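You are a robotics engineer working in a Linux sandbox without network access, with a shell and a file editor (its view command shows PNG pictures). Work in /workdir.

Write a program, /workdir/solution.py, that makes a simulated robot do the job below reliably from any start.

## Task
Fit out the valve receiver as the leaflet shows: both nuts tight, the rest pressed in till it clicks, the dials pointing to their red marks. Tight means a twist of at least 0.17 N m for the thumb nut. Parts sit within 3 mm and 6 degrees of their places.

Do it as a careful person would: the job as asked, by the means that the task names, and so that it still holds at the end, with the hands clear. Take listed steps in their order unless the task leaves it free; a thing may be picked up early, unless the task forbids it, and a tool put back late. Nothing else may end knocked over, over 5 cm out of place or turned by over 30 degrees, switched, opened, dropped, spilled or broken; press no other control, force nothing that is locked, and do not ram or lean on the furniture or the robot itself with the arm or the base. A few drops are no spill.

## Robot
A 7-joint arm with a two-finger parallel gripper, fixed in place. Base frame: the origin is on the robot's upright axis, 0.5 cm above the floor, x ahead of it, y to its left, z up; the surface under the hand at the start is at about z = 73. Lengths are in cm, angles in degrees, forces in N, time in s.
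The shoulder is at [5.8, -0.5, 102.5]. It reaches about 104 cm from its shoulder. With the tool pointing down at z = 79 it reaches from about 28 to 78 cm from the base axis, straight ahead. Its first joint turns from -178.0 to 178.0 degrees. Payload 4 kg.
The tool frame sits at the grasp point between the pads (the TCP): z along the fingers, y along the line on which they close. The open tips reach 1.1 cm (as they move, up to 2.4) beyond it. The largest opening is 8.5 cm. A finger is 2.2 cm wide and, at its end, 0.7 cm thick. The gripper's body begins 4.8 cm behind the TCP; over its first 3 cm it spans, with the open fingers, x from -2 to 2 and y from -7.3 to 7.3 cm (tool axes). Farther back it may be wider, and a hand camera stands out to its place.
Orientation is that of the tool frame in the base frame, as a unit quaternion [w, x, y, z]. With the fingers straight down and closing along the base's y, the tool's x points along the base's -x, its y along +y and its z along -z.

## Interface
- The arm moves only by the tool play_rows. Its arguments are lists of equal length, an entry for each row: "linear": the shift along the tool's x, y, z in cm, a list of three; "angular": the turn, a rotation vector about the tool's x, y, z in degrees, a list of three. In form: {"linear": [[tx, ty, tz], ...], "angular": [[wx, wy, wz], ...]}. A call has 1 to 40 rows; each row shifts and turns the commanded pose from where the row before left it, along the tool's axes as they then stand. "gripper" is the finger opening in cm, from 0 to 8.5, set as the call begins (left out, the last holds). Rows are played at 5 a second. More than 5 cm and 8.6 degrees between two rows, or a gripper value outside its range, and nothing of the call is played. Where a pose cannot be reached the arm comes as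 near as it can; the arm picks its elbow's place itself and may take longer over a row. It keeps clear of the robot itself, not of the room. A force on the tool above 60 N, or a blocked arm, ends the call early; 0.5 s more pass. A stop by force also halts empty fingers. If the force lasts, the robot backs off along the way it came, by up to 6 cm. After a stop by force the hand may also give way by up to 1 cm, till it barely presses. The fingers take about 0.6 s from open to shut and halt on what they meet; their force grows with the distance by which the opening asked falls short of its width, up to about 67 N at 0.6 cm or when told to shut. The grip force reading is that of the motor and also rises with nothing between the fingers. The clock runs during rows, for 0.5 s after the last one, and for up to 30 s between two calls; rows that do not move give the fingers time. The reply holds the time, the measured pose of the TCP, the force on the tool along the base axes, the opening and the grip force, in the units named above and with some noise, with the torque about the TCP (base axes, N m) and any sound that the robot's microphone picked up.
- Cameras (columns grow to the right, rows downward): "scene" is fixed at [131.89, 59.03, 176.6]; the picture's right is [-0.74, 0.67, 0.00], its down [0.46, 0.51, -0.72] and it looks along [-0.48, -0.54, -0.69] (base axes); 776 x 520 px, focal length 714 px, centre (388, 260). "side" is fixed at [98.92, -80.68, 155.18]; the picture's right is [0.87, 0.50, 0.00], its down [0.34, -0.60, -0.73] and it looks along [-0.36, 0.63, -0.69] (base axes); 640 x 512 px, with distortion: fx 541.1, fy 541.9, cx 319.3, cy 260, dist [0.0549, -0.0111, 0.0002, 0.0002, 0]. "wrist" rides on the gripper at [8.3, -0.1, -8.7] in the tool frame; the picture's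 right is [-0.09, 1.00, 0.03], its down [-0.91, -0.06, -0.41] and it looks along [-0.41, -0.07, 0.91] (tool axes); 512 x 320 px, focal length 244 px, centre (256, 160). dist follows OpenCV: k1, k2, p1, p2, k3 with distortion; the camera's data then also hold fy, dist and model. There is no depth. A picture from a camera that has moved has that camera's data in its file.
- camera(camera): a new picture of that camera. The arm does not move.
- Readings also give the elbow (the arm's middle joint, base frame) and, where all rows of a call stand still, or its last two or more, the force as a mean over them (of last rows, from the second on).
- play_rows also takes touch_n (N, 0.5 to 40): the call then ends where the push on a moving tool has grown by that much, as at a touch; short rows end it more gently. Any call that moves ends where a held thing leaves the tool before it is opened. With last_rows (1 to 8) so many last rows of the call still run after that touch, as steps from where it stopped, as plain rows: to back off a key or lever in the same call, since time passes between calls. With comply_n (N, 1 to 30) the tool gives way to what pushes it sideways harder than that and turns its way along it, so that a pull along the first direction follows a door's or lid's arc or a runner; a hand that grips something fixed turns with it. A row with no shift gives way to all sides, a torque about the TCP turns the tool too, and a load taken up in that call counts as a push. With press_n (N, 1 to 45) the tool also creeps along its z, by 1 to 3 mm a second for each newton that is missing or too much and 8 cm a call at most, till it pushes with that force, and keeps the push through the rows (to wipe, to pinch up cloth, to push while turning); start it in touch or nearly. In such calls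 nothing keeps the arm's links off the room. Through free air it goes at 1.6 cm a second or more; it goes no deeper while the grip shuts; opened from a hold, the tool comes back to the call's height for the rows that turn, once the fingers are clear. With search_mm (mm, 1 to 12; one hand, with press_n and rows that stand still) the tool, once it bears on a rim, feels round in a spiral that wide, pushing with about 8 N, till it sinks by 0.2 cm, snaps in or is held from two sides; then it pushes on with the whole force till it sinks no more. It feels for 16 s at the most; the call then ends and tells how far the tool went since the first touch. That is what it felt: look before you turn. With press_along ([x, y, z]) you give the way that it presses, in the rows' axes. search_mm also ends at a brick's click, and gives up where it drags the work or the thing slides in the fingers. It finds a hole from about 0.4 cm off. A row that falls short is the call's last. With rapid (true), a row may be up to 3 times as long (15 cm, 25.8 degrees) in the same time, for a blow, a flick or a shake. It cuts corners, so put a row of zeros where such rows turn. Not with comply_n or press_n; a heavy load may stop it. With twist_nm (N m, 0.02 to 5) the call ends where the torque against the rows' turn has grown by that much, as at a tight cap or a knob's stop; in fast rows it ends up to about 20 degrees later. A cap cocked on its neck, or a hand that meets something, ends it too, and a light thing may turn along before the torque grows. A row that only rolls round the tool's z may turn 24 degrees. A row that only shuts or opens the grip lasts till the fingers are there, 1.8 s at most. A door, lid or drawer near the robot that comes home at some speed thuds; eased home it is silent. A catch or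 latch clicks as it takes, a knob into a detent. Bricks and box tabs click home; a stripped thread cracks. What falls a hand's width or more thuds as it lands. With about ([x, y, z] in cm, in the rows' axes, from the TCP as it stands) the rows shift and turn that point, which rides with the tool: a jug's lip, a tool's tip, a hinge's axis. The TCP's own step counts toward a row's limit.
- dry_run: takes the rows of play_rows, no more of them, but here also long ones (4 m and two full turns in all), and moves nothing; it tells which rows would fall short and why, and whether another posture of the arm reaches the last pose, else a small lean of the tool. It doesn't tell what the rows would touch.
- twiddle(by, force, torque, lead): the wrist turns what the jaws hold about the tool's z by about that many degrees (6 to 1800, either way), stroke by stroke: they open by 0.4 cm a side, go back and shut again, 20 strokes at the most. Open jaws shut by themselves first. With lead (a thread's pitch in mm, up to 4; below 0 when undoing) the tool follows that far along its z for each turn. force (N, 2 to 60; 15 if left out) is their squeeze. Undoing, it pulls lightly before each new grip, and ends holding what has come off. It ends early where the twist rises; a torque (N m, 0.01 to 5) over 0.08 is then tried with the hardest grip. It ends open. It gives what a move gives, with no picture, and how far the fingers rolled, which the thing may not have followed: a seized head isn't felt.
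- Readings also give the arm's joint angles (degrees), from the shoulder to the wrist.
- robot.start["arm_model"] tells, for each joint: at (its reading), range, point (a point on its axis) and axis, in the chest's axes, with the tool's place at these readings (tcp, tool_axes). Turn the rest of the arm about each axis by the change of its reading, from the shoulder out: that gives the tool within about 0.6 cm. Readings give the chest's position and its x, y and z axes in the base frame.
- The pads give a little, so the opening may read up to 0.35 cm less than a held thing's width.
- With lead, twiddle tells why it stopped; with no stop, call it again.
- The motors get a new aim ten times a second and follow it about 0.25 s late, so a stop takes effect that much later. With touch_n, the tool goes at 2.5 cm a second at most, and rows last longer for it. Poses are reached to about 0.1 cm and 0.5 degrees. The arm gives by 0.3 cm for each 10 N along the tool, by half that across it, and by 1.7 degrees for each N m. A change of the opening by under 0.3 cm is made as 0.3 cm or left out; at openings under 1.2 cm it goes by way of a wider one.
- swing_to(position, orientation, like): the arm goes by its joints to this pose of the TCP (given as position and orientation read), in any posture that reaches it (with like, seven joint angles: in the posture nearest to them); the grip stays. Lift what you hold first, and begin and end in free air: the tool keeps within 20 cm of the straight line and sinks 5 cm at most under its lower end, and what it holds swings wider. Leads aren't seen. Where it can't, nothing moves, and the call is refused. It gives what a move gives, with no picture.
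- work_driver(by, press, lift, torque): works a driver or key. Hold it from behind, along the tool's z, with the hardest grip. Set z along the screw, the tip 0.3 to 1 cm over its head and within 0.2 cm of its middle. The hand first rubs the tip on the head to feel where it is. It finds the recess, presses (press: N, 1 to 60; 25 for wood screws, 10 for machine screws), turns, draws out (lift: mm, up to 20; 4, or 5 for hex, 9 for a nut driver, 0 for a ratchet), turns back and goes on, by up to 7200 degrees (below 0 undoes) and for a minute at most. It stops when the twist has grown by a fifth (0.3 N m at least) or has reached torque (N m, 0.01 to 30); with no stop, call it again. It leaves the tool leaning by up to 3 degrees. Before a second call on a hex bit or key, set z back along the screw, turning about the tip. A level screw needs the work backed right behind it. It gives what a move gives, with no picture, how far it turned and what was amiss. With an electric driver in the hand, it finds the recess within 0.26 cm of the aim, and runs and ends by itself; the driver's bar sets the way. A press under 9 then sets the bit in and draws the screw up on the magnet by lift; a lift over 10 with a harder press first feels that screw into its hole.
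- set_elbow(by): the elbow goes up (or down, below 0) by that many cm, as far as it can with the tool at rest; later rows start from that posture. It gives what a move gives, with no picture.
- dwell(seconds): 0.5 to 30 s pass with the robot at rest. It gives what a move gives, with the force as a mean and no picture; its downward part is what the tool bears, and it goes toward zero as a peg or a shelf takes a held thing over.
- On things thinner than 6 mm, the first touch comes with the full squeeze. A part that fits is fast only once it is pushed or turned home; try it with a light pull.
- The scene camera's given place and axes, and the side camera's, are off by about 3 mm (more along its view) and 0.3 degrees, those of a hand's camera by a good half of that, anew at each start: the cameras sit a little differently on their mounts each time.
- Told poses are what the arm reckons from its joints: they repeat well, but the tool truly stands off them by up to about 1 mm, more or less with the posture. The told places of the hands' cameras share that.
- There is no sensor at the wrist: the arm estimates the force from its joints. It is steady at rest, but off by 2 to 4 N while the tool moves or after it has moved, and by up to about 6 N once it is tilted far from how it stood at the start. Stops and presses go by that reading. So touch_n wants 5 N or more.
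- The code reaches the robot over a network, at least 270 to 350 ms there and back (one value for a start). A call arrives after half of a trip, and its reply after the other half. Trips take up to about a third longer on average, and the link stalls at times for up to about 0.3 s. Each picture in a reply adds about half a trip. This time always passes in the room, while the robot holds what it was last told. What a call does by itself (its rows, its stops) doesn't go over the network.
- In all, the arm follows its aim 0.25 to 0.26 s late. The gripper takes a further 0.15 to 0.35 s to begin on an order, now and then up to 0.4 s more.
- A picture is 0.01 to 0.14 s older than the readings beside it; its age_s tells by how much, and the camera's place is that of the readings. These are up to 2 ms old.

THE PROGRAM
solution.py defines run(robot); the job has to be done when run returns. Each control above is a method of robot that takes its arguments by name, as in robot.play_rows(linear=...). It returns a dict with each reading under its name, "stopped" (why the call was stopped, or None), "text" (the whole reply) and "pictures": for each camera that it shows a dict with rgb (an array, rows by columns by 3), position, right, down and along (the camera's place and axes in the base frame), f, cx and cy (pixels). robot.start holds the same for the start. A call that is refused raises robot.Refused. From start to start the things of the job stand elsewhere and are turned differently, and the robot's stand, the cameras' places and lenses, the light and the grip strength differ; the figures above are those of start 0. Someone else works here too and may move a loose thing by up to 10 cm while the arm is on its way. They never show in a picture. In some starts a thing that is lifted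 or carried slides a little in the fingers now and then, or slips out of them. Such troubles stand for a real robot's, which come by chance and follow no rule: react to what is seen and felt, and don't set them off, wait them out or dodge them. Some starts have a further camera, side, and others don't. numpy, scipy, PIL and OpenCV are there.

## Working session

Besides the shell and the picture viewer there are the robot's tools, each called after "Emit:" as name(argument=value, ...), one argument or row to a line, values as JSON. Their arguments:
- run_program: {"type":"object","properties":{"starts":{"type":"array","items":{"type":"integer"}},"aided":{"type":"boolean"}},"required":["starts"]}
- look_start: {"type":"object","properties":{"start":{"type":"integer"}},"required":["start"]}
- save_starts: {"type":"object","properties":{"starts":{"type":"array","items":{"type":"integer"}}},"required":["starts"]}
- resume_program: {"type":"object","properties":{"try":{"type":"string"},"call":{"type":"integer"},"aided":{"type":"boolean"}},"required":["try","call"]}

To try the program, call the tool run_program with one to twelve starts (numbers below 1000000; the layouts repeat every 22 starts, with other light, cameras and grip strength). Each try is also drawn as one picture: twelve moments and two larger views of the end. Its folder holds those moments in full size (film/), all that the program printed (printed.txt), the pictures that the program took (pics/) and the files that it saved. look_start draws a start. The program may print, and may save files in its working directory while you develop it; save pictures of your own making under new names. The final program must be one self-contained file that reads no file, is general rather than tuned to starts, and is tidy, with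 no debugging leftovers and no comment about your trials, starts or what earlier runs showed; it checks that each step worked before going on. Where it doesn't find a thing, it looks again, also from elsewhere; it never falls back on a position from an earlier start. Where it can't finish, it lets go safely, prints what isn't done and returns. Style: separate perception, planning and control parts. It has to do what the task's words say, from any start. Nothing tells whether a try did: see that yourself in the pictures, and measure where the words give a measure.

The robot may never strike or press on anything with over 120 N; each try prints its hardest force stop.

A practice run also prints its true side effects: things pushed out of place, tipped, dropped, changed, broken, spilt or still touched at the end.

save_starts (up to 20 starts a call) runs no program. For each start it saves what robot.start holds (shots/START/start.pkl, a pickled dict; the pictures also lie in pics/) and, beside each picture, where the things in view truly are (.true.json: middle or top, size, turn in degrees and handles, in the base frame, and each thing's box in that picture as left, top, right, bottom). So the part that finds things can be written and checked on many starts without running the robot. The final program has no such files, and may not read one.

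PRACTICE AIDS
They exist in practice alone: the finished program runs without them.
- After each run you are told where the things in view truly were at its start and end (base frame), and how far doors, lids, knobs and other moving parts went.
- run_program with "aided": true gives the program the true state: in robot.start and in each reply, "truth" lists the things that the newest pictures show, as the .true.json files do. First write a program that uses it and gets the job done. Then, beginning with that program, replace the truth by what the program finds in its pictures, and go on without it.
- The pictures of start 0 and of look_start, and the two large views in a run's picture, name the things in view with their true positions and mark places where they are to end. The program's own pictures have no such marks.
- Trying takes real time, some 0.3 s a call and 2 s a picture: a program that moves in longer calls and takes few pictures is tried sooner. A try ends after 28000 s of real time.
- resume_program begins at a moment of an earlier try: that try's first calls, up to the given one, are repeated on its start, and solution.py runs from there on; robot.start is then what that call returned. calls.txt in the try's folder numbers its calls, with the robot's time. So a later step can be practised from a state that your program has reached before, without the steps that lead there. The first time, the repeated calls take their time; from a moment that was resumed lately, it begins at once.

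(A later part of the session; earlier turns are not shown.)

```bash
cd /workdir && cat src/40_perception.py src/90_dbg.py
```

```text
# ======================================================================================
# Perception: the things on the bench
# ======================================================================================

NOMINAL_TABLE = 73.0
GONE, FOUND, CLEAR = 0.15, 0.35, 0.6


@dataclass(eq=False)
class Part:
    kind: Kind
    shape: Shape
    pose: Pose = None
    quality: float = 0.0
    seat: tuple = None          # set once it is on the cabinet
    fast: bool = False          # whether it has clicked in or is tight
    last_seen: np.ndarray = None

    @property
    def middle(self):
        return self.pose(self.shape.middle)


def level_grid(centre, half, step):
    ticks = [np.arange(-h, h + step / 2, step) for h in np.broadcast_to(half, 2)]
    x, y = np.meshgrid(*ticks, indexing="ij")
    return np.dstack([x, y, 0 * x]) + centre


def vote_map(views, material, grid, known=(), within=None):
    """The mean vote for a material, from -1 to 1, at each point of a grid; known bodies don't count."""
    total, count = 0.0, 0.0
    for view in views:
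        cells = view.cells(view.project(grid))
        unexplained = view.uncovered(known, within)[cells]
        total = total + view.vote(material)[cells] / 100 * unexplained
        count = count + unexplained
    return (total - 0.2) / (count + 0.2)


def peaks(values, grid, radius):
    """The strengths and grid points of blobs of about this radius."""
    cells = radius / norm((grid[0, 1] - grid[0, 0])[:2])
    blobs = cv2.GaussianBlur(values, (0, 0), 0.5 * cells) - 0.8 * cv2.GaussianBlur(values, (0, 0), 1.5 * cells)
    tops = (blobs >= cv2.dilate(blobs, np.ones((2 * int(cells) + 1,) * 2))) & (blobs > 0.04)
    return list(zip(blobs[tops], grid[tops]))


def strongest(finds, apart, count):
    """The points of the strongest finds, no two closer on the table than apart."""
    points = []
    for _, point in sorted(finds, key=lambda find: -find[0]):
        if len(points) < count and all(norm((point - other)[:2]) > apart for other in points):
            points.append(point)
    return points


def spun(shape, middle, rest=np.eye(3), step=15):
    """Poses of a shape with its middle at a point, turned all the way round."""
    return [Pose(R @ rest, middle) @ Pose(t=-shape.middle) for R in turn(np.outer(np.arange(0, 360, step), Z))]


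def spot_board(views):
    """The board's rough pose (either way round) from its colour, or None."""
    grid = level_grid((20, 0, NOMINAL_TABLE + 1.3), 95, 1.0)
    teal = (vote_map(views, "teal", grid) > 0).astype(np.uint8)
    teal = cv2.morphologyEx(teal, cv2.MORPH_OPEN, np.ones((3, 3)))
    groups = cv2.connectedComponents(cv2.dilate(teal, np.ones((35, 35))))[1] * teal
    if teal.sum() < 250:
        return None
    points = grid[groups == 1 + np.argmax(np.bincount(groups.ravel())[1:])]
    (x, y), (width, depth), angle = cv2.minAreaRect(points[:, :2].astype(np.float32))
    return Pose(turn(Z * (angle + 90 * (width < depth))), (x, y, grid[0, 0, 2]))


def quality(shape, pose, views, screens=()):
    """How well the views bear out a shape at a pose: about 1 for a clear find, about 0 for nothing."""
    total = weight = 0.0
    for view in views:
        tracing = Tracing(shape, pose, view, screens)
        if len(tracing.points) > 5:
            colours = rough_scores(shape, pose.R[None], pose(shape.middle)[None], [view])[0, 0]
            total += tracing.share * (1.2 * tracing.evidence(pose) + 0.3 * colours + 0.4 * tracing.contrast(pose))
            weight += tracing.share
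    return total / max(weight + 0.1, 1.0)


@dataclass
class Hold:
    """How a part sits in the hand: its pose and the pinch's middle in the tool frame."""
    pose: Pose
    contact: np.ndarray
    width: float
    expected: Pose = None


def squeezed(part, hold):
    """The pose in the hand into which the closing pads bring a part."""
    closing = hold.pose.R[1]
    pinch = min(part.kind.pinches, key=lambda pinch: norm(hold.pose(pinch.point * part.shape.scale) - hold.contact))
    alike = [other for other in part.kind.pinches if (other.point == pinch.point).all()]
    axes = [side * axis for other in alike for axis in other.axes or [unit(closing * [1, 1, 0])] for side in (1, -1)]
    nearest = max(axes, key=lambda axis: axis @ closing)
    if angle_between(nearest, closing) > 25:
        return hold.pose
    pose = hold.pose.turned(turn_onto(hold.pose.R @ nearest, Y), hold.contact)
    return pose.shifted(-Y * pose(pinch.point * part.shape.scale)[1])


def refit_hold(part, hold, view):
    """Measures how a part sits in the hand, also if it has slid; returns the quality of the fit."""
    def fitted(start, slide, tip):
        along = unit(start.axis * [1, 0, 1] + Z * 1e-6)
        frame = Pose(np.c_[np.cross(Y, along), Y, along], hold.contact)
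        doubt = [slide, 0.05, slide, 1.5, tip, 8 if part.kind.is_round else 1.5, 0.015]
        pose = fit_edges(part.shape, start, views, doubt, frame=frame).pose
        grown = fit_edges(part.shape, pose, views, [0.2] * 3 + [0.01] * 3, (2, 1.5)).pose
        slid = norm(pose(hold.expected.inverse(hold.contact)) - hold.contact)
        return quality(part.shape, grown, views) - 0.05 * slid - 0.002 * angle_between(pose.axis, hold.expected.axis), pose

    views = [view.from_tool()]
    mark, hold.pose = fitted(hold.expected, 0.06, 3)
    starts = [fit_roughly(part.shape, [hold.pose], views, [0.5, 0.05, 0.5], [spread, 20, spread])[1] for spread in (2, 15)]
    if part.kind.period == 90:
        starts += [hold.pose @ Pose(turn(Z * roll)) for roll in (-30, -15, 15, 30, 45)]
    other_mark, other = max((fitted(start, 0.3, 8) for start in starts), key=lambda pair: pair[0])
    change = hold.pose @ hold.expected.inverse; far = other @ hold.expected.inverse  #dbg
    log('hold q %.2f' % mark, change(hold.contact) - hold.contact, turn_vector(change.R), 'other %.2f' % other_mark, far(hold.contact) - hold.contact, turn_vector(far.R), 'SLID' * bool(other_mark > mark + 0.1))  #dbg
    if other_mark > mark + 0.1:
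        mark, hold.pose, hold.expected = other_mark, other, other
    part.pose = view.tool @ hold.pose
    return mark


class Bench:
    """Where everything on the table is."""

    def __init__(self):
        self.scale, self.table = 1.0, NOMINAL_TABLE
        self.board = self.cabinet = self.leaflet = None
        self.board_shape = self.holder_shape = self.cabinet_shape = self.table_outline = None
        self.leaflet_shape = Shape(leaflet_solids(), spacing=1.2)
        self.cloth = np.empty((0, 3))
        self.parts = []
        self.headroom = 28    # how high over the table there may be things that are not yet known

    def place(self, frame, seat):
        return frame @ Pose(turn(Z * seat[3]), np.array(seat[:3]) * self.scale)

    def holders(self, kind):
        return [self.place(self.board, seat) for kinds, seat in HOLDERS if kind in kinds]

    def ground(self, points):
        """The height of the table or the board under each point."""
        on_board = (np.abs(self.board.inverse(points))[..., :2] < self.board_shape.bounds[1, :2]).all(-1)
        return np.where(on_board, self.board.t[2], self.table)

    def safe_ground(self, points):
        return np.full(points.shape[:-1], self.table + self.headroom) if self.headroom else self.ground(points)

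    def on_table(self, points):
        sides = ConvexHull(self.table_outline[:, :2]).equations
        return (points[..., :2] @ sides[:, :2].T + sides[:, 2] < 0).all(-1)

    def over_cabinet(self, points, margin=0.0):
        return (np.abs(self.cabinet.inverse(points))[..., :2] < self.cabinet_shape.bounds[1, :2] + margin).all(-1)

    def screens(self, but=None, near=None):
        """The bodies that may hide something (near a point) from a camera."""
        return [(self.cabinet_shape, self.cabinet), (self.leaflet_shape, self.leaflet)] + [
            (part.shape, part.pose) for part in self.parts if part.pose and part is not but
            and (near is None or 1.0 < norm(part.middle - near) < part.shape.radius + 6)]

    def obstacles(self, but=None):
        """Points on all that the arm has to keep clear of."""
        bodies = [(self.holder_shape, self.board)] + self.screens(but)
        return np.vstack([pose(shape.cloud) for shape, pose in bodies if pose] + [self.cloth + shift for shift in corners([[-0.4, -0.4, 1], [0.4, 0.4, 1]])[::2]])

    def find_board(self, views):
        """Finds the board, and with it the table's height and the size of the whole kit."""
        rough = spot_board(views)
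        if rough is None:
            return False
        best = None
        for scale, half_turn in product((0.93, 0.97, 1.01), (0, 180)):
            shape = Shape(board_solids(), scale, 0.9)
            pose = rough @ Pose(turn(Z * half_turn))
            for reaches in ((20, 14, 10, 7), (5, 3, 2, 1.5)):
                fit = fit_edges(shape, pose, views, [3, 3, 1, 0.01, 0.01, 3, 0.03], reaches)
                pose, scale = fit.pose, scale * fit.growth
                shape = Shape(board_solids(), scale, 0.9)
            if best is None or fit.support > best[0]:
                best = fit.support, pose, scale
        support, self.board, scale = best
        self.set_scale(scale)
        return support > 0.25

    def set_scale(self, scale):
        self.scale, self.table = scale, self.board.t[2] - 0.8 * scale
        self.board_shape = Shape(board_solids(), self.scale, 0.5)
        self.holder_shape = Shape(board_solids()[1:], self.scale)
        self.cabinet_shape = Shape(cabinet_solids(), self.scale, 0.5)
        shapes = {kind: Shape(kind.solids, self.scale) for step in STEPS for kind, _ in step}
        self.parts = [Part(kind, shapes[kind]) for step in STEPS for kind, _ in step]

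    def find_leaflet(self, views):
        """The leaflet stands along the board's edge."""
        beside = self.board @ Pose(t=(0, 13, self.table - self.board.t[2]))
        _, moved = fit_roughly(self.leaflet_shape, [beside], views, [3, 3, 0], [0, 0, 6])
        fits = [fit_edges(self.leaflet_shape, pose, views, [2, 2, 0.01, 0.01, 0.01, 3], (6, 4, 3, 2), frame=pose)
                for pose in (beside, moved)]
        self.leaflet = max(fits, key=lambda fit: fit.support).pose

    def find_cloth(self, views):
        """Points that fill the space where all views show purple cloth."""
        plan = self.board(level_grid((0, 0, 0), (80, 40), 1.5)).reshape(-1, 3)
        plan = plan[vote_map(views, "purple", plan) > -0.2]
        points = np.vstack([plan + Z * height for height in np.arange(0, 12, 1.5)])
        self.cloth = points[vote_map(views, "purple", points) > 0.3] if len(plan) > 20 else points[:0]

    def find_cabinet(self, views):
        """Finds the black panel with the white sockets."""
        def fitted(pose):
            return fit_edges(shape, pose, seen, [1, 1, 1, 3, 3, 5], (6, 4, 3, 2, 1.5))

        shape = self.cabinet_shape
        grid = level_grid((*self.board.t[:2], self.board.t[2] + 5.4 * self.scale), 55, 1.5)
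        black = vote_map(views, "black", grid, [(self.leaflet_shape, self.leaflet)], self.table_outline)
        for point in strongest(peaks(black, grid, 10), 8, 4):
            seen = self.views_of(point, views, [])
            seeds = np.array_split(spun(shape, point + Z * shape.middle[2], step=10), 4)
            best = max((fitted(fit_roughly(shape, group, seen, [2.5, 2.5, 0.3], [1, 1, 10])[1]) for group in seeds),
                       key=lambda fit: fit.support)
            best = max((fitted(best.pose @ Pose(t=X * slip * self.scale)) for slip in (-5.5, 0, 5.5)),
                       key=lambda fit: fit.support)
            if quality(shape, best.pose, seen) > 0.9:
                self.move_cabinet(best.pose)
                return True
        return False

    def views_of(self, point, views, screens, count=3):
        """The nearest views that show a point well."""
        around = point + 1.2 * np.array([X, Y, -X, -Y])
        clear = [view for view in views if view.shows(around).all() and not any(
            shape.hides(pose.inverse(point[None] + Z), pose.inverse(view.camera.t))[0] for shape, pose in screens)]
        return sorted(clear, key=lambda view: norm(view.camera.t - point))[:count]

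    def floor(self, points):
        return np.where(self.over_cabinet(points), self.cabinet.t[2], self.ground(points))

    def oddness(self, part, pose):
        """A penalty for a pose in which the part would float, sink into the bench or stand on edge."""
        points = pose(part.shape.vertices)
        clearance = (points[:, 2] - (self.floor if self.over_cabinet(points).all() else self.ground)(points)).min()
        ups = [R[2] for R in turn(np.array([0 * Z, *part.kind.rests]))]
        if part.kind.period == 180:
            lean = min(angle_between(np.abs(pose.R[2]), np.abs(up)) for up in ups)
        else:
            lean = min(abs(angle_between(pose.axis, Z) - angle_between(up, Z)) for up in ups)
        return max(0.8 * (-0.3 - clearance), 0.3 * (clearance - 0.6), 0) + min((lean / 80) ** 2, 0.15)

    def resting(self, part, cue):
        """The ways in which a part may rest on level ground with one material's middle over the origin."""
        points, labels, names = part.shape.patches
        key = points[labels == names.index(cue)].mean(0)
        return [Pose(rest, -rest @ key - Z * ((part.shape.vertices - key) @ rest[2]).min())
                for rest in turn(np.array([0 * Z, *part.kind.rests]))], key

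    def fitted(self, part, pose, views, screens=(), reaches=(3, 2, 1.5)):
        """The (quality, pose) of a part after its edges are fitted."""
        pose = fit_edges(part.shape, pose, views, [0.3] * 3 + [5] * 3, reaches, screens).pose
        return quality(part.shape, pose, views, screens) - self.oddness(part, pose), pose

    def sharpen(self, part, pose, views, screens):
        """The best (quality, pose) among a pose, tipped versions of it and those that look much the same."""
        def best_of(poses):
            return max((self.fitted(part, pose, views, screens, (4, 3, 2, 1.5, 1.2)) for pose in poses),
                       key=lambda pair: pair[0])

        body = part.shape.solids[0].bounds.mean(0)
        _, pose = best_of([pose] + [pose.turned(turn(level(a) * 14), pose(body)) for a in (0, 120, 240)])
        twins = [pose @ Pose().turned(turn(vector), body) for vector in part.kind.twins]
        if len(twins) > 3:
            twins.sort(key=lambda twin: -quality(part.shape, twin, views))
        return best_of([pose] + twins[:3])

    def candidates(self, part, views, cue, point):
        """The (quality, pose, views) of a part for each way in which it may rest at a point."""
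        seen = self.views_of(point, views, self.screens(part, point))
        for rest in self.resting(part, cue)[0] if seen else []:
            seeds = [Pose(R, (*point[:2], self.floor(point))) @ rest for R in turn(np.outer(range(0, 360, 10), Z))]
            score, pose = fit_roughly(part.shape, seeds, seen, np.array([0.2, 0.2, 0.1]) * part.shape.radius,
                                      [7, 7, 15], give_up=0.05)
            if score > 0.2:
                yield *self.fitted(part, pose, seen), seen

    def is_free(self, part, pose):
        """Whether a part could be at a pose without being inside something else."""
        points = pose(part.shape.skin(0.5)[0])
        return not any(shape.holds(placed.inverse(points), margin).mean() > 0.3 for shape, placed, margin in [
            (self.holder_shape, self.board, 0.15), *[(*body, 0.3) for body in self.screens(part)]])

    def places(self, part, cue, views, grid, count):
        """Where over a grid of points, on the table or on the cabinet, one of the part's materials shows."""
        x, y, _ = np.moveaxis(self.leaflet.inverse(grid), -1, 0)
        on_cabinet = grid[0, 0, 2] > self.table + 3
        open_table = (self.over_cabinet(grid) == on_cabinet) & ((np.abs(x) > 21) | (y < 0.5)) & (
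            cv2.blur(vote_map(views, "purple", grid + Z), (5, 5)) < -0.2)
        rests, key = self.resting(part, cue)
        known = self.screens()[int(on_cabinet):] + [(self.holder_shape, self.board)] * (cue in ("amber", "brass", "yellow"))
        finds = []
        for height in {round(rest(key)[2] + 0.5 + extra) for rest, extra in [(rests[0], 1), *product(rests, [0])]}:
            votes = np.maximum(vote_map(views, cue, grid + Z * height, known, self.table_outline), -0.2) + 0.2
            finds += peaks(votes * open_table, grid + Z * height, min(0.55 * part.shape.radius, 2.2))
        return strongest(finds, 1.5, count)

    def find_parts(self, parts, views, centre, half, on_cabinet=False):
        """Looks for these parts round a point, the large ones first and the clearest finds first."""
        height = self.cabinet.t[2] - 0.4 if on_cabinet else self.table + 0.4
        grid = Pose(self.board.R, (*centre[:2], height))(level_grid((0, 0, 0), half, 0.5))
        for part in parts:
            part.pose, part.quality = None, 0.0
        tried = {}
        for size, needed in ((3.5, CLEAR), (2.5, CLEAR), (0, CLEAR), (2.5, FOUND), (0, FOUND)):
            wanted = [part for part in parts if part.pose is None and part.shape.radius > size * self.scale]
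            finds = []
            for kind, part in {part.kind: part for part in wanted}.items():
                for cue in kind.cues:
                    for point in self.places(part, cue, views, grid, 4 if needed == CLEAR else 12):
                        if (kind, cue, *point) not in tried:
                            tried[kind, cue, *point] = list(self.candidates(part, views, cue, point))
                        finds += [(kind, *find) for find in tried[kind, cue, *point]]
            for kind, mark, pose, seen in sorted(finds, key=lambda find: -find[1]):
                part = next((part for part in wanted if part.kind is kind and part.pose is None), None)
                if part and mark > needed - 0.15 and self.is_free(part, pose):
                    mark, pose = self.sharpen(part, pose, seen, self.screens(part, pose(part.shape.middle)))
                    if mark > needed:
                        part.pose, part.quality = pose, mark

    def find_table(self, views):
        """The outline of the wood round the board."""
        grid = Pose(self.board.R, (*self.board.t[:2], self.table))(level_grid((0, 0, 0), (70, 45), 1.0))
        wood = sum(np.pad(view.table / 50 - 1, 1)[view.cells(view.project(grid))] * view.shows(grid) for view in views)
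        beside_board = (np.abs(self.board.inverse(grid))[..., :2] < self.board_shape.bounds[1, :2] + 5).all(-1)
        areas = cv2.connectedComponents(cv2.morphologyEx(((wood > 0) | beside_board).astype(np.uint8),
                                                         cv2.MORPH_OPEN, np.ones((3, 3))))[1]
        inside = grid[areas == areas[70, 45]]
        self.table_outline = inside[ConvexHull(inside[:, :2]).vertices]

    def find_fixtures(self, views):
        """Finds all but the parts."""
        if not self.find_board(views):
            return False
        self.find_table(views)
        self.find_leaflet(views)
        self.find_cloth(views)
        if not self.find_cabinet(views):
            return False
        self.headroom = 14
        return True

    def refit(self, part, views):
        """Finds a part anew in close views of the place where it was, and its neighbours with it."""
        part.last_seen = middle = part.middle
        self.board = fit_edges(self.board_shape, self.board, views, [0.1, 0.1, 0.1, 0.001, 0.001, 0.1], (4, 3, 2, 1.5),
                               self.screens(), Pose(t=middle)).pose
        self.table = self.board.t[2] - 0.8 * self.scale
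        for other in self.parts:
            if other is not part and other.pose and not other.seat and norm(other.middle - middle) < other.shape.radius + 6:
                screens = self.screens(other, other.middle)
                if len(self.views_of(other.middle, views, screens)) > 1:
                    other.last_seen = other.middle
                    other.quality, pose = self.sharpen(other, other.pose, views, screens)
                    log('neighbour', other.kind.name, '%.2f' % other.quality)  #dbg
                    other.pose = pose if other.quality > GONE else None
        mark, pose = self.sharpen(part, part.pose, views, self.screens(part, middle))
        self.find_parts([part], views, middle, 4 if mark > CLEAR else 14, self.over_cabinet(middle))
        log('refit %.2f search %.2f' % (mark, part.quality), 'board z %.2f' % self.board.t[2])  #dbg
        if mark > max(part.quality, FOUND):
            part.pose, part.quality = pose, mark
        for holder in self.holders(part.kind) if part.pose and part.kind.period == 90 else []:
            if norm(part.pose.t - holder.t) < 0.5 and part.pose.axis[2] > 0.98:
                part.pose = Pose(turn_onto(Z, part.pose.axis) @ holder.R, part.pose.t)

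    def refit_cabinet(self, view, near, loose=False):
        """Measures the cabinet anew in a close view, with the most care near a point; False if it is not there."""
        def fitted(pose, reaches):
            return fit_edges(self.cabinet_shape, pose, [view], [0.2, 0.2, 0.1, 0.2, 0.2, 0.5], reaches, screens, Pose(t=near))

        screens = [(part.shape, part.pose) for part in self.parts if part.pose and self.over_cabinet(part.middle, 3)]
        fit = fitted(self.cabinet, (6, 5, 4, 3, 2, 1.5))
        if loose or fit.support < 0.3:
            starts = [self.cabinet.shifted(level(angle) * 0.5) for angle in range(0, 360, 60)]
            starts += [self.cabinet.turned(turn(Z * angle), near) for angle in (-12, -8, -4, 4, 8, 12)]
            fit = max([fit] + [fitted(start, (10, 8, 6, 4, 3, 2, 1.5)) for start in starts], key=lambda fit: fit.support)
        change = fit.pose @ self.cabinet.inverse  #dbg
        log('cabinet', change(near) - near, turn_vector(change.R), 'support %.2f' % fit.support)  #dbg
        if fit.support > 0.2:
            self.move_cabinet(fit.pose)
        return fit.support > 0.2

    def move_cabinet(self, pose):
        self.cabinet = pose
        for part in self.parts:
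            if part.seat:
                part.pose = self.place(pose, part.seat)


import os, time, pickle, builtins
np.set_printoptions(precision=2, suppress=True, linewidth=220, legacy='1.25')
_DBG = dict(file=None, truth=None, calls=0, time=0.0, n=0)


def log(*a):
    if _DBG['file']:
        builtins.print(*a, file=_DBG['file'], flush=True)


class Spy:
    KNOWN = ('text', 'time', 'position', 'orientation', 'contact_force', 'torque', 'grip_width', 'grasp_force', 'joint angles', 'elbow',
             'chest position', 'chest axes', 'truth', 'pictures', "joints allow a turn about the tool's z of", 'mean force')

    def __init__(self, robot):
        self._r, self.start, self.Refused = robot, robot.start, robot.Refused
        _DBG['file'] = open('log.txt', 'w')
        _DBG['t0'] = time.time()

    def __getattr__(self, name):
        def call(**k):
            short = {a: (np.round(b, 2).tolist() if not isinstance(b, (str, bool)) else b) for a, b in k.items() if a not in ('linear', 'angular', 'position', 'orientation', 'like', 'press_along', 'about')}
            if 'linear' in k:
                short = dict(n=len(k['linear']), d=np.sum(k['linear'], 0).round(2).tolist(), **short)
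            try:
                r = getattr(self._r, name)(**k)
            except self.Refused as e:
                log('   .', name, 'REFUSED', e)
                raise
            finally:
                _DBG['calls'] += 1
            if r.get('truth'):
                _DBG['truth'] = r['truth']
            if name != 'camera' and 'position' in r:
                _DBG['time'] = r['time']
                ex = {a: (b.split(';')[0] if isinstance(b, str) else b) for a, b in r.items() if a not in self.KNOWN and b is not None and not a.startswith('stopped in')}
                if 'like' in k and np.abs(np.array(k['like']) - r['joint angles']).max() > 8:
                    ex['WANTED'] = np.round(k['like'])
                log('   .', _DBG['calls'], r['time'], name[:5], short, 'p', r['position'], 'F', r.get('mean force', r['contact_force']), 'T', r['torque'], 'g', r['grip_width'], r['grasp_force'],
                    'q', np.round(r['joint angles']).astype(int).tolist(), ex or '')
            return r
        return call


def truth_of(part):
    key = {'orange coil': 'orange', 'green coil': 'green', 'pilot light': 'pilot', 'thumb nut': 'nut'}.get(part.kind.name, part.kind.name)
    ts = [t for t in _DBG['truth'] or [] if key in t['name']]
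    if not ts or part.pose is None:
        return ''
    t = min(ts, key=lambda t: norm(t['centre'] - part.middle))
    return f"true-est {np.array(t['centre']) - part.middle} tilt {t['tilt']}/{angle_between(part.pose.axis, Z):.0f} yaw {t['yaw']}/{heading(part.pose.R[:, 0]):.0f}"


def overlay(view, items, centre=None, half=None, out=400):
    if centre is not None:
        u = view.project(np.array(centre)); k = out / 2 / (half * view.focal / norm(centre - view.camera.t)); off = out / 2 - k * u; size = (out, out)
    else:
        k, off, size = 1, np.zeros(2), tuple(map(int, view.size))
    im = cv2.warpAffine(view.rgb[..., ::-1].copy(), np.array([[k, 0, off[0]], [0, k, off[1]]], float), size, flags=cv2.INTER_CUBIC)
    for n, (sh, po) in enumerate(items):
        t = Tracing(sh, po, view, items[:1] if n else ())
        for a, b in zip(view.project(po(t.points - t.spans * .2)) * k + off, view.project(po(t.points + t.spans * .2)) * k + off):
            if max(abs(a).max(), abs(b).max()) < 5000:
                cv2.line(im, tuple((a * 16).astype(int)), tuple((b * 16).astype(int)), (0, 255, 0) if n else (255, 0, 255), 1, cv2.LINE_AA, 4)
    return im


def plain(view):
    return dict(rgb=view.rgb, f=view.focal, centre=view.centre, camera=(view.camera.R, view.camera.t), opening=view.opening,
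                tool=(view.tool.R, view.tool.t) if hasattr(view, 'tool') else None)


def state(fitter):
    B = fitter.bench
    return dict(scale=B.scale, table=B.table, cloth=B.cloth, table_outline=B.table_outline, seats=[p.seat for p in B.parts],
                poses=[p and (p.R, p.t) for p in [B.board, B.cabinet, B.leaflet] + [p.pose for p in B.parts]],
                mount=[(m.R, m.t) for m in (fitter.hand.mount.told, fitter.hand.mount.true)], joints=fitter.hand.joints, shoulder=fitter.hand.arm.shoulder)


def report(fitter, tag, views, part=None):
    if not _DBG['file']:
        return
    B = fitter.bench
    _DBG['n'] += 1
    name = f"d{_DBG['n']:03d}_{tag}" + ('_' + part.kind.name.replace(' ', '') if part else '')
    if part is None:
        for p in B.parts:
            log('  ', p.kind.name, 'q %.2f' % p.quality, truth_of(p))
        ims = [overlay(v, B.screens()) for v in views]
        ims += [ims[0] * 0] * (-len(ims) % 3)
        im = np.vstack([np.hstack(ims[k:k + 3]) for k in range(0, len(ims), 3)])
    elif part.pose is None:
        log(name, 'not found')
        im = np.hstack([overlay(v, []) for v in views])
    else:
        log(name, 'q %.2f' % quality(part.shape, part.pose, views, B.screens(part, part.middle)), truth_of(part))
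        im = np.hstack([overlay(v, [(part.shape, part.pose), (B.cabinet_shape, B.cabinet), (B.holder_shape, B.board)], part.middle, part.shape.radius + 2.5) for v in views])
    cv2.imwrite(name + '.jpg', im)
    with open('views.pkl', 'ab') as f:
        pickle.dump(dict(name=name, part=part and B.parts.index(part), state=state(fitter), truth=_DBG['truth'],
                         views=[{**plain(v), 'rgb': cv2.imencode('.jpg', v.rgb, [cv2.IMWRITE_JPEG_QUALITY, 96, cv2.IMWRITE_JPEG_SAMPLING_FACTOR, cv2.IMWRITE_JPEG_SAMPLING_FACTOR_444])[1]} for v in views]), f)


def mark(fitter, part, attempt):
    log(f"== {part.kind.name} attempt {attempt} call {_DBG['calls']} t {_DBG['time']:.0f} cpu {time.process_time():.0f} wall {time.time() - _DBG['t0']:.0f}")
    with open('states.pkl', 'ab') as f:
        pickle.dump((_DBG['calls'], state(fitter)), f)
```

```bash
cd /workdir && for s in 1 3 8 10 14 18 2; do echo "=== $s"; grep -E '^NUT|^stroke' runs/009_start$s/log.txt | awk 'NR<=4 || /twist|step|open|shut/' | cut -c1-230 | head -22; done
```

```text
=== 1
stroke 1.1763349303013722 315 lean 0.0 [0.   0.   1.82]
NUT 315 315  T [-0.14 -0.25  0.07] F [-1.3  1.1 -2.6] umb nut [67.0, 14.9, 81.9] yaw -39.0 cabinet [60.9, 4.2, 78.5] yaw 83.0
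NUT 315 630  T [-0.2  -0.09  0.11] F [-0.7  0.6  1.7] umb nut [67.0, 14.9, 81.9] yaw 6.0 cabinet [60.9, 4.2, 78.5] yaw 83.0
NUT 315 945  T [ 0.06 -0.16 -0.09] F [-0.4  0.2 -0.8] umb nut [67.0, 14.9, 81.8] yaw 52.0 cabinet [60.9, 4.3, 78.5] yaw 83.0
NUT open T [ 0.   -0.15  0.09] umb nut [67.0, 14.9, 81.5] yaw -60.0 cabinet [60.9, 4.2, 78.5] yaw 83.0
NUT shut T [-0.35 -0.13  0.27] umb nut [67.0, 14.9, 81.5] yaw -60.0 cabinet [60.9, 4.2, 78.5] yaw 83.0
NUT step 0 T [-0.46 -0.23  0.16] F [-0.6  1.   0.3] umb nut [67.0, 14.9, 81.5] yaw -62.0 cabinet [60.9, 4.2, 78.5] yaw 83.0
NUT step 1 T [0.53 0.07 0.31] F [-0.2 -1.   0.6] umb nut [67.0, 14.9, 81.5] yaw -64.0 cabinet [60.9, 4.2, 78.5] yaw 83.0
NUT step 2 T [-0.39  0.16  0.3 ] F [0.7 0.2 1.5] umb nut [67.0, 14.9, 81.5] yaw -65.0 cabinet [60.9, 4.2, 78.5] yaw 83.0
NUT step 3 T [-0.47 -0.02  0.31] F [0.7 1.4 0.7] umb nut [67.0, 14.9, 81.5] yaw -67.0 cabinet [60.9, 4.2, 78.5] yaw 83.0
NUT step 4 T [0.03 0.   0.45] F [-4.9 -2.  14.3] umb nut [67.0, 14.9, 81.5] yaw -69.0 cabinet [60.9, 4.2, 78.5] yaw 83.0
NUT step 5 T [-0.07  0.06  0.33] F [-6.9 -2.7 18.7] umb nut [67.0, 14.9, 81.5] yaw -69.0 cabinet [61.0, 4.3, 78.5] yaw 83.0
NUT step 6 T [-0.14 -0.09  0.39] F [-5.7 -2.1 19.7] umb nut [67.0, 14.9, 81.5] yaw -70.0 cabinet [61.0, 4.3, 78.5] yaw 83.0
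NUT step 7 T [0.01 0.04 0.4 ] F [-4.8 -2.5 19.2] umb nut [67.0, 14.9, 81.5] yaw -71.0 cabinet [61.0, 4.3, 78.5] yaw 83.0
NUT step 8 T [-0.11  0.07  0.41] F [-5.5 -2.7 19.8] umb nut [67.1, 14.9, 81.5] yaw -72.0 cabinet [61.0, 4.3, 78.5] yaw 83.0
NUT step 9 T [-0.11 -0.13  0.61] F [-4.5 -3.2 20.1] umb nut [67.1, 14.9, 81.5] yaw -74.0 cabinet [61.0, 4.3, 78.5] yaw 83.0
=== 3
stroke 2.9497428663996548 120 lean 11.999999999999988 [0.   0.   1.81]
NUT 120 120  T [ 0.02 -0.08 -0.2 ] F [-1.2  0.5 -0.3] umb nut [79.4, -5.3, 81.2] yaw 129.0 cabinet [67.6, -9.5, 77.8] yaw 42.0
NUT 120 240  T [ 0.12  0.02 -0.27] F [ 0.9  0.9 -0.3] umb nut [79.4, -5.4, 81.2] yaw 10.0 cabinet [67.6, -9.5, 77.8] yaw 42.0
NUT 120 360  T [ 0.32  0.08 -0.11] F [-1.5  1.6  2.4] umb nut [79.4, -5.4, 81.2] yaw -110.0 cabinet [67.6, -9.5, 77.8] yaw 42.0
NUT open T [ 0.15  0.   -0.08] umb nut [79.4, -5.4, 81.0] yaw -42.0 cabinet [67.6, -9.5, 77.8] yaw 42.0
NUT shut T [ 0.11 -0.08 -0.1 ] umb nut [79.4, -5.4, 81.0] yaw -42.0 cabinet [67.6, -9.5, 77.8] yaw 42.0
NUT step 0 T [ 0.28 -0.02 -0.05] F [ 0.7 -0.9  0.5] umb nut [79.4, -5.4, 81.0] yaw -44.0 cabinet [67.6, -9.5, 77.8] yaw 42.0
NUT step 1 T [ 0.12  0.01 -0.19] F [0.8 0.3 1.2] umb nut [79.4, -5.4, 81.0] yaw -47.0 cabinet [67.6, -9.5, 77.8] yaw 42.0
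NUT step 2 T [0.19 0.1  0.04] F [0.5 0.  0.6] umb nut [79.4, -5.4, 81.0] yaw -49.0 cabinet [67.6, -9.5, 77.8] yaw 42.0
NUT step 3 T [0.33 0.03 0.01] F [ 0.4 -0.5  0.8] umb nut [79.4, -5.4, 81.0] yaw -52.0 cabinet [67.6, -9.5, 77.8] yaw 42.0
NUT step 4 T [0.27 0.04 0.04] F [ 3.2 -0.3 10.6] umb nut [79.7, -5.3, 80.6] yaw -55.0 cabinet [67.7, -9.5, 77.9] yaw 42.0
NUT step 5 T [ 0.18 -0.12 -0.09] F [ 0.   0.6 15.7] umb nut [79.8, -5.3, 80.4] yaw -58.0 cabinet [67.8, -9.5, 77.9] yaw 42.0
NUT step 6 T [ 0.33 -0.17  0.  ] F [-2.3  0.9 18.9] umb nut [79.8, -5.3, 80.4] yaw -61.0 cabinet [67.8, -9.5, 77.9] yaw 42.0
NUT step 7 T [ 0.28  0.04 -0.07] F [-0.9  0.1 18. ] umb nut [79.8, -5.3, 80.4] yaw -64.0 cabinet [67.8, -9.5, 77.9] yaw 42.0
NUT step 8 T [0.48 0.   0.02] F [-2.6 -0.5 17.9] umb nut [79.8, -5.3, 80.4] yaw -66.0 cabinet [67.8, -9.5, 77.9] yaw 42.0
NUT step 9 T [ 0.38  0.03 -0.09] F [-3.4 -0.3 20.2] umb nut [79.8, -5.3, 80.4] yaw -70.0 cabinet [67.8, -9.5, 77.9] yaw 42.0
=== 8
stroke 1.298282883717608 315 lean 0.0 [0.   0.   1.81]
NUT 315 315  T [-0.01  0.29  0.09] F [2.7 3.2 0.5] umb nut [73.1, 24.0, 82.1] yaw 99.0 cabinet [67.8, 12.4, 78.6] yaw 88.0
NUT 315 630  T [0.09 0.35 0.03] F [ 1.7 -0.1 -1.8] umb nut [73.1, 24.1, 82.0] yaw 148.0 cabinet [67.8, 12.4, 78.6] yaw 88.0
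NUT 315 946  T [0.2  0.11 0.06] F [-0.3 -0.5  0.3] umb nut [73.1, 24.1, 82.0] yaw -165.0 cabinet [67.8, 12.4, 78.6] yaw 88.0
NUT open T [ 0.1  -0.04 -0.01] umb nut [73.1, 24.0, 81.7] yaw -81.0 cabinet [67.8, 12.4, 78.6] yaw 88.0
NUT shut T [ 0.5  -0.03 -0.13] umb nut [73.1, 24.0, 81.7] yaw -81.0 cabinet [67.8, 12.4, 78.6] yaw 88.0
NUT step 0 T [0.24 0.07 0.21] F [-0.4 -1.4 -0.6] umb nut [73.1, 24.0, 81.7] yaw -81.0 cabinet [67.8, 12.4, 78.6] yaw 88.0
NUT step 1 T [0.28 0.32 0.13] F [ 0.5 -0.8  0.6] umb nut [73.1, 24.0, 81.7] yaw -83.0 cabinet [67.8, 12.4, 78.6] yaw 88.0
NUT step 2 T [0.51 0.08 0.15] F [ 0.  -2.3  1.1] umb nut [73.1, 24.0, 81.7] yaw -85.0 cabinet [67.8, 12.4, 78.6] yaw 88.0
NUT step 3 T [-0.48  0.43  0.22] F [ 1.7  0.6 -0.5] umb nut [73.1, 24.0, 81.7] yaw -87.0 cabinet [67.8, 12.4, 78.6] yaw 88.0
NUT step 4 T [0.24 0.24 0.3 ] F [-4.8 -2.  13. ] umb nut [73.1, 24.0, 81.7] yaw -88.0 cabinet [67.8, 12.4, 78.6] yaw 88.0
NUT step 5 T [-0.44  0.28  0.36] F [-5.5 -1.3 20.2] umb nut [73.2, 24.0, 81.7] yaw -90.0 cabinet [67.8, 12.4, 78.6] yaw 88.0
NUT step 6 T [-0.02  0.29  0.54] F [-4.9 -1.5 18.2] umb nut [73.2, 24.0, 81.7] yaw -92.0 cabinet [67.8, 12.4, 78.6] yaw 88.0
NUT step 7 T [-0.01  0.26  0.44] F [-5.  -2.4 21.9] umb nut [73.2, 24.0, 81.7] yaw -94.0 cabinet [67.8, 12.4, 78.6] yaw 88.0
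NUT step 8 T [0.   0.17 0.42] F [-5.  -3.  19.2] umb nut [73.2, 24.1, 81.7] yaw -96.0 cabinet [67.8, 12.4, 78.6] yaw 88.0
NUT step 9 T [0.13 0.24 0.4 ] F [-3.8 -2.8 21.4] umb nut [73.2, 24.1, 81.7] yaw -98.0 cabinet [67.8, 12.4, 78.6] yaw 88.0
=== 10
stroke 1.1764999615394665 315 lean 0.0 [0.   0.   1.81]
NUT 315 315  T [-0.55  0.11 -0.04] F [ 1.6  4.2 -1.7] umb nut [64.5, 5.8, 81.9] yaw 19.0 cabinet [60.3, -5.9, 78.5] yaw 93.0
NUT 186 501 stopped in row 25: the torque grew by the amount asked; the  T [-0.31  0.27  0.08] F [ 0.9  0.7 -1.1] umb nut [64.4, 5.8, 81.9] yaw -166.0 cabinet [60.3, -5.9, 78.5] yaw 93.0
NUT 315 816  T [-0.34  0.18 -0.04] F [-2.1  2.2 -2.5] umb nut [64.5, 5.8, 81.8] yaw -122.0 cabinet [60.3, -5.9, 78.5] yaw 93.0
NUT open T [-0.62  0.15  0.  ] umb nut [64.4, 5.8, 81.6] yaw 5.0 cabinet [60.3, -5.9, 78.5] yaw 93.0
NUT shut T [-0.63  0.2  -0.02] umb nut [64.4, 5.8, 81.6] yaw 5.0 cabinet [60.3, -5.9, 78.5] yaw 93.0
NUT step 0 T [-0.55 -0.07 -0.03] F [-1.5  2.7 -0.7] umb nut [64.4, 5.8, 81.6] yaw 3.0 cabinet [60.3, -5.9, 78.5] yaw 93.0
NUT step 1 T [-0.99  0.02 -0.1 ] F [-1.1  4.6  0.5] umb nut [64.4, 5.8, 81.6] yaw 0.0 cabinet [60.3, -5.9, 78.5] yaw 93.0
NUT step 2 T [-0.63  0.17  0.04] F [-0.5  3.3 -1.8] umb nut [64.4, 5.8, 81.6] yaw -2.0 cabinet [60.3, -5.9, 78.5] yaw 93.0
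NUT step 3 T [-0.62  0.11 -0.18] F [ 0.3  2.8 -2.2] umb nut [64.4, 5.8, 81.6] yaw -5.0 cabinet [60.3, -5.9, 78.5] yaw 93.0
NUT step 4 T [-0.64  0.24 -0.13] F [-4.7  1.7 15.6] umb nut [64.5, 5.8, 81.6] yaw -8.0 cabinet [60.3, -5.9, 78.5] yaw 93.0
NUT step 5 T [-0.54  0.12 -0.04] F [-5.   0.8 19.3] umb nut [64.5, 5.8, 81.6] yaw -10.0 cabinet [60.3, -5.9, 78.5] yaw 93.0
NUT step 6 T [-0.52 -0.03 -0.01] F [-6.2  0.1 19.2] umb nut [64.5, 5.8, 81.6] yaw -13.0 cabinet [60.3, -5.9, 78.5] yaw 93.0
NUT step 7 T [-0.72  0.26 -0.07] F [-5.3  0.8 21.4] umb nut [64.5, 5.8, 81.6] yaw -15.0 cabinet [60.3, -5.9, 78.5] yaw 93.0
NUT step 8 T [-0.93  0.35 -0.04] F [-3.8  2.1 18.2] umb nut [64.5, 5.8, 81.6] yaw -18.0 cabinet [60.3, -5.9, 78.5] yaw 93.0
NUT step 9 T [-0.79  0.39 -0.18] F [-4.3  2.2 18.9] umb nut [64.5, 5.8, 81.6] yaw -20.0 cabinet [60.3, -5.9, 78.5] yaw 93.0
=== 14
stroke 1.514801333083371 315 lean 0.0 [0.   0.   1.82]
NUT 315 315  T [-0.01  0.03  0.12] F [-2.   1.2 -0.3] umb nut [48.1, 25.4, 81.3] yaw 49.0 cabinet [52.0, 36.8, 78.0] yaw -131.0
NUT 315 630  T [-0.39  0.3  -0.04] F [ 1.1  0.9 -0.7] umb nut [48.1, 25.5, 81.2] yaw 96.0 cabinet [52.0, 36.9, 78.0] yaw -131.0
NUT 315 945  T [-0.24  0.33 -0.01] F [1.7 0.4 2.2] umb nut [48.2, 25.5, 81.1] yaw 139.0 cabinet [52.0, 36.9, 78.0] yaw -131.0
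NUT open T [-0.07  0.    0.02] umb nut [48.2, 25.5, 81.0] yaw -7.0 cabinet [52.0, 36.9, 78.0] yaw -131.0
NUT shut T [ 0.28  0.06 -0.04] umb nut [48.2, 25.5, 81.0] yaw -7.0 cabinet [52.0, 36.9, 78.0] yaw -131.0
NUT step 0 T [0.22 0.13 0.19] F [ 0.3 -1.   0.8] umb nut [48.2, 25.5, 81.0] yaw -9.0 cabinet [52.0, 36.9, 78.0] yaw -131.0
NUT step 1 T [-0.2   0.08  0.32] F [0.3 0.3 0.5] umb nut [48.1, 25.5, 81.0] yaw -10.0 cabinet [52.0, 36.9, 78.0] yaw -131.0
NUT step 2 T [-0.23  0.23  0.28] F [1.1 0.8 0. ] umb nut [48.1, 25.5, 81.0] yaw -11.0 cabinet [52.0, 36.9, 78.0] yaw -131.0
NUT step 3 T [-0.12  0.05  0.27] F [0.3 0.2 0.7] umb nut [48.1, 25.5, 81.0] yaw -11.0 cabinet [52.0, 36.9, 78.0] yaw -131.0
NUT step 4 T [0.05 0.11 0.23] F [-3.5 -3.9 17. ] umb nut [48.1, 25.5, 80.9] yaw -11.0 cabinet [52.0, 36.9, 78.0] yaw -131.0
NUT step 5 T [-0.24  0.23  0.28] F [-2.2 -2.8 19.8] umb nut [48.2, 25.5, 80.9] yaw -11.0 cabinet [52.0, 36.9, 78.0] yaw -131.0
NUT step 6 T [-0.22  0.34  0.23] F [-0.6 -2.3 19.5] umb nut [48.2, 25.5, 80.9] yaw -13.0 cabinet [52.0, 36.9, 78.0] yaw -131.0
NUT step 7 T [-0.42  0.59  0.28] F [ 0.4 -1.4 20.4] umb nut [48.2, 25.5, 80.9] yaw -15.0 cabinet [52.0, 36.9, 78.0] yaw -131.0
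NUT step 8 T [-0.37  0.35  0.41] F [ 0.5 -1.  21.4] umb nut [48.2, 25.5, 80.9] yaw -17.0 cabinet [52.0, 36.9, 78.0] yaw -131.0
NUT step 9 T [-0.54  0.18  0.45] F [-0.7 -0.1 18.9] umb nut [48.2, 25.5, 80.9] yaw -19.0 cabinet [52.0, 36.9, 78.0] yaw -131.0
=== 18
stroke 1.1963492884707096 315 lean 0.0 [0.   0.   1.81]
NUT 315 315  T [-0.28 -0.05  0.01] F [-0.2  0.3  0.2] umb nut [56.9, 2.7, 82.0] yaw 139.0 cabinet [65.4, -6.9, 78.4] yaw 154.0
NUT 315 630  T [ 0.08  0.01 -0.14] F [ 0.7 -0.9  0.4] umb nut [56.9, 2.7, 81.9] yaw -176.0 cabinet [65.4, -6.9, 78.4] yaw 154.0
NUT 315 945  T [ 0.25  0.   -0.09] F [ 1.  -0.9  1.1] umb nut [56.9, 2.7, 81.8] yaw -131.0 cabinet [65.4, -6.9, 78.4] yaw 154.0
NUT open T [ 0.02  0.12 -0.09] umb nut [56.8, 2.7, 81.5] yaw -126.0 cabinet [65.4, -6.9, 78.4] yaw 154.0
NUT shut T [ 0.36 -0.25  0.01] umb nut [56.8, 2.7, 81.5] yaw -126.0 cabinet [65.4, -6.9, 78.4] yaw 154.0
NUT step 0 T [ 0.4  -0.58  0.32] F [-1.  -1.  -0.5] umb nut [56.8, 2.7, 81.5] yaw -128.0 cabinet [65.4, -6.9, 78.4] yaw 154.0
NUT step 1 T [ 0.3  -0.44  0.39] F [-0.4  0.   0.2] umb nut [56.8, 2.7, 81.5] yaw -131.0 cabinet [65.4, -6.9, 78.4] yaw 154.0
NUT step 2 T [ 0.1  -0.1   0.17] F [-0.7 -1.6  2. ] umb nut [56.8, 2.7, 81.5] yaw -133.0 cabinet [65.4, -6.9, 78.4] yaw 154.0
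NUT step 3 T [-0.4   0.12  0.42] F [2.6 2.1 0.7] umb nut [56.8, 2.7, 81.5] yaw -136.0 cabinet [65.4, -6.9, 78.4] yaw 154.0
NUT step 4 T [-0.28  0.48  0.23] F [-3.  -1.3 17.6] umb nut [56.8, 2.7, 81.5] yaw -137.0 cabinet [65.4, -6.9, 78.4] yaw 154.0
NUT step 5 T [-0.19 -0.15  0.44] F [-4.4 -1.4 17.9] umb nut [56.9, 2.7, 81.5] yaw -140.0 cabinet [65.4, -6.9, 78.4] yaw 154.0
NUT step 6 T [-0.12 -0.04  0.51] F [-4.6 -1.5 19. ] umb nut [56.9, 2.7, 81.5] yaw -142.0 cabinet [65.4, -6.9, 78.4] yaw 154.0
NUT step 7 T [-0.38  0.3   0.62] F [-2.9 -0.3 19.3] umb nut [56.9, 2.8, 81.5] yaw -144.0 cabinet [65.4, -6.9, 78.4] yaw 154.0
NUT step 8 T [-0.29  0.33  0.7 ] F [-2.5 -1.6 18.1] umb nut [56.9, 2.8, 81.5] yaw -146.0 cabinet [65.4, -6.9, 78.4] yaw 154.0
NUT step 9 T [-0.08  0.04  0.73] F [-4.6 -2.5 20.5] umb nut [56.9, 2.8, 81.5] yaw -148.0 cabinet [65.4, -6.9, 78.4] yaw 154.0
=== 2
stroke 4.445127354135016 90 lean 24.000000000000004 [0.   0.   2.31]
NUT 89 89  T [ 0.41  0.25 -0.14] F [ 3.5 -3.  -1.1] umb nut [84.3, -6.3, 80.7] yaw 107.0 cabinet [71.6, -8.2, 77.6] yaw -14.0
NUT 90 180  T [ 0.22  0.01 -0.03] F [ 3.1 -3.8 -1.8] umb nut [84.3, -6.3, 80.7] yaw 16.0 cabinet [71.6, -8.2, 77.6] yaw -14.0
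NUT 90 270  T [ 0.12  0.01 -0.06] F [ 4.2 -2.7 -3.5] umb nut [84.3, -6.3, 80.7] yaw -73.0 cabinet [71.6, -8.2, 77.6] yaw -14.0
NUT open T [-0.06  0.17 -0.3 ] umb nut [84.6, -6.3, 80.5] yaw 141.0 cabinet [71.9, -8.2, 77.6] yaw -14.0
NUT shut T [-0.06  0.13 -0.17] umb nut [84.6, -6.2, 80.5] yaw 143.0 cabinet [71.9, -8.1, 77.6] yaw -14.0
NUT step 0 T [ 0.02  0.39 -0.16] F [ 2.1 -0.2  2. ] umb nut [84.6, -6.2, 80.5] yaw 143.0 cabinet [71.9, -8.1, 77.6] yaw -14.0
NUT step 1 T [ 0.39  0.13 -0.06] F [ 0.9 -4.   2.3] umb nut [84.6, -6.2, 80.5] yaw 141.0 cabinet [71.9, -8.1, 77.6] yaw -14.0
NUT step 2 T [ 0.02  0.3  -0.17] F [ 0.6 -1.5  3.4] umb nut [84.6, -6.2, 80.5] yaw 139.0 cabinet [71.9, -8.1, 77.6] yaw -14.0
NUT step 3 T [ 0.04  0.09 -0.16] F [ 1.  -0.6  1.5] umb nut [84.6, -6.2, 80.5] yaw 138.0 cabinet [71.9, -8.1, 77.6] yaw -14.0
NUT step 4 T [ 0.18  0.15 -0.06] F [-4.7 -2.2 15.1] umb nut [84.6, -6.2, 80.5] yaw 135.0 cabinet [71.9, -8.1, 77.6] yaw -14.0
NUT step 5 T [ 0.04  0.49 -0.06] F [-3.6 -1.1 18.3] umb nut [84.7, -6.2, 80.5] yaw 133.0 cabinet [72.0, -8.1, 77.6] yaw -14.0
NUT step 6 T [ 0.07  0.27 -0.11] F [-4.8 -2.1 19.3] umb nut [84.8, -6.2, 80.5] yaw 130.0 cabinet [72.1, -8.1, 77.6] yaw -14.0
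NUT step 7 T [ 0.08  0.36 -0.1 ] F [-3.4 -1.3 18.1] umb nut [84.8, -6.2, 80.5] yaw 128.0 cabinet [72.1, -8.1, 77.6] yaw -14.0
NUT step 8 T [ 0.29  0.21 -0.16] F [-6.  -2.5 19.3] umb nut [84.8, -6.2, 80.5] yaw 125.0 cabinet [72.1, -8.1, 77.6] yaw -14.0
NUT step 9 T [ 0.21  0.3  -0.08] F [-3.3 -1.6 19.9] umb nut [84.9, -6.2, 80.5] yaw 123.0 cabinet [72.2, -8.1, 77.6] yaw -14.0
```

```bash
cd /workdir && for s in 1 3 8 10 14 18 2; do echo "=== $s"; grep -E '^NUT [0-9-]' runs/009_start$s/log.txt | sed -E 's/: the torque grew by the amount asked; the //; s/ cabinet.*yaw/ cab/; s/umb nut \[[^,]*,[^,]*, //; s/F \[[^]]*\]//' | awk '{printf "%s | ", $0} END{print ""}' | sed -E 's/NUT //g; s/T \[ *[-0-9.]+ +[-0-9.]+ +/T/g; s/  +/ /g; s/\]//g' | cut -c1-1500; done
```

```text
=== 1
315 315 T0.07 81.9 yaw -39.0 cab 83.0 | 315 630 T0.11 81.9 yaw 6.0 cab 83.0 | 315 945 T-0.09 81.8 yaw 52.0 cab 83.0 | 315 1260 T0.13 81.7 yaw 97.0 cab 83.0 | 315 1575 T0.16 81.7 yaw 142.0 cab 83.0 | 315 1890 T0.16 81.6 yaw -173.0 cab 83.0 | 252 2142 stopped in row 33 T-0.05 81.5 yaw -63.0 cab 83.0 | 4 2146 stopped in row 3c T-0.11 81.5 yaw -60.0 cab 83.0 | 
=== 3
120 120 T-0.2  81.2 yaw 129.0 cab 42.0 | 120 240 T-0.27 81.2 yaw 10.0 cab 42.0 | 120 360 T-0.11 81.2 yaw -110.0 cab 42.0 | 120 481 T-0.21 81.2 yaw 130.0 cab 42.0 | 17 498 stopped in row 5c T-0.16 81.2 yaw 113.0 cab 42.0 | 120 618 T-0.15 81.1 yaw -7.0 cab 42.0 | 120 738 T-0.04 81.1 yaw -127.0 cab 42.0 | 28 767 stopped in row 6c T-0.01 81.1 yaw -156.0 cab 42.0 | 120 887 T-0.11 81.1 yaw 84.0 cab 42.0 | 120 1007 T-0.09 81.0 yaw -36.0 cab 42.0 | 120 1127 T-0.23 81.0 yaw -156.0 cab 42.0 | 120 1247 T-0.07 81.0 yaw 84.0 cab 42.0 | 120 1367 T-0.13 81.0 yaw -36.0 cab 42.0 | 5 1372 stopped in row 3c T-0.15 81.0 yaw -42.0 cab 42.0 | 
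=== 8
315 315 T0.09 82.1 yaw 99.0 cab 88.0 | 315 630 T0.03 82.0 yaw 148.0 cab 88.0 | 315 946 T0.06 82.0 yaw -165.0 cab 88.0 | 315 1261 T-0.07 81.9 yaw -122.0 cab 88.0 | 315 1576 T0.06 81.8 yaw -72.0 cab 88.0 | 315 1891 T0.09 81.7 yaw -31.0 cab 88.0 | 315 2206 T0.06 81.7 yaw -78.0 cab 88.0 | 315 2521 T0.1  81.7 yaw -79.0 cab 88.0 | 5 2526 stopped in row 3c T0.1  81.7 yaw -79.0 cab 88.0 | 4 2530 stopped in row 3c T-0.09 81.7 yaw -81.0 cab 88.0 | 
=== 10
315 315 T-0.04 81.9 yaw 19.0 cab 93.0 | 186 501 stopped in row 25 T0.08 81.9 yaw -166.0 cab 93.0 | 315 816 T-0.04 81.8 yaw -122.0 cab 93.0 | 106 923 stopped in row 15 T-0.02 81.8 yaw 135.0 cab 93.0 | 315 1238 T-0.17 81.7 yaw 179.0 cab 93.0 | 315 1553 T-0.12 81.6 yaw -132.0 cab 93.0 | 224 1778 stopped in row 29 T-0.04 81.6 yaw 5.0 cab 93.0 | 
=== 14
315 315 T0.12 81.3 yaw 49.0 cab -131.0 | 315 630 T-0.04 81.2 yaw 96.0 cab -131.0 | 315 945 T-0.01 81.1 yaw 139.0 cab -131.0 | 315 1260 T-0.06 81.1 yaw -173.0 cab -131.0 | 315 1575 T0.  81.0 yaw -131.0 cab -131.0 | 253 1829 stopped in row 33 T0.18 81.0 yaw -7.0 cab -131.0 | 18 1847 stopped in row 5c T-0.02 81.0 yaw -7.0 cab -131.0 | 
=== 18
315 315 T0.01 82.0 yaw 139.0 cab 154.0 | 315 630 T-0.14 81.9 yaw -176.0 cab 154.0 | 315 945 T-0.09 81.8 yaw -131.0 cab 154.0 | 315 1260 T0.02 81.8 yaw -86.0 cab 154.0 | 315 1576 T-0.08 81.7 yaw -40.0 cab 154.0 | 315 1891 T0.05 81.6 yaw 5.0 cab 154.0 | 315 2206 T0.04 81.6 yaw 50.0 cab 154.0 | 18 2225 stopped in row 4c T-0.02 81.6 yaw 32.0 cab 154.0 | 176 2400 stopped in row 24 T-0.13 81.5 yaw -126.0 cab 154.0 | 
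=== 2
89 89 T-0.14 80.7 yaw 107.0 cab -14.0 | 90 180 T-0.03 80.7 yaw 16.0 cab -14.0 | 90 270 T-0.06 80.7 yaw -73.0 cab -14.0 | 90 360 T-0.12 80.6 yaw -163.0 cab -14.0 | 90 450 T-0.18 80.6 yaw 106.0 cab -14.0 | 90 540 T-0.09 80.6 yaw 17.0 cab -14.0 | 79 619 stopped in row 12 T-0.11 80.6 yaw -61.0 cab -14.0 | 90 709 T-0.23 80.6 yaw -149.0 cab -14.0 | 90 799 T-0.04 80.5 yaw 121.0 cab -14.0 | 90 888 T-0.11 80.5 yaw 32.0 cab -14.0 | 90 979 T-0.13 80.5 yaw -59.0 cab -14.0 | 36 1015 stopped in row 6c T-0.17 80.5 yaw -95.0 cab -14.0 | 70 1085 stopped in row 11 T-0.25 80.5 yaw -163.0 cab -14.0 | 45 1129 stopped in row 7c T-0.15 80.5 yaw 164.0 cab -14.0 | 90 1219 T-0.25 80.5 yaw 158.0 cab -14.0 | 90 1309 T-0.23 80.5 yaw 142.0 cab -14.0 | 17 1326 stopped in row 5c T-0.08 80.5 yaw 141.0 cab -14.0 | 
```

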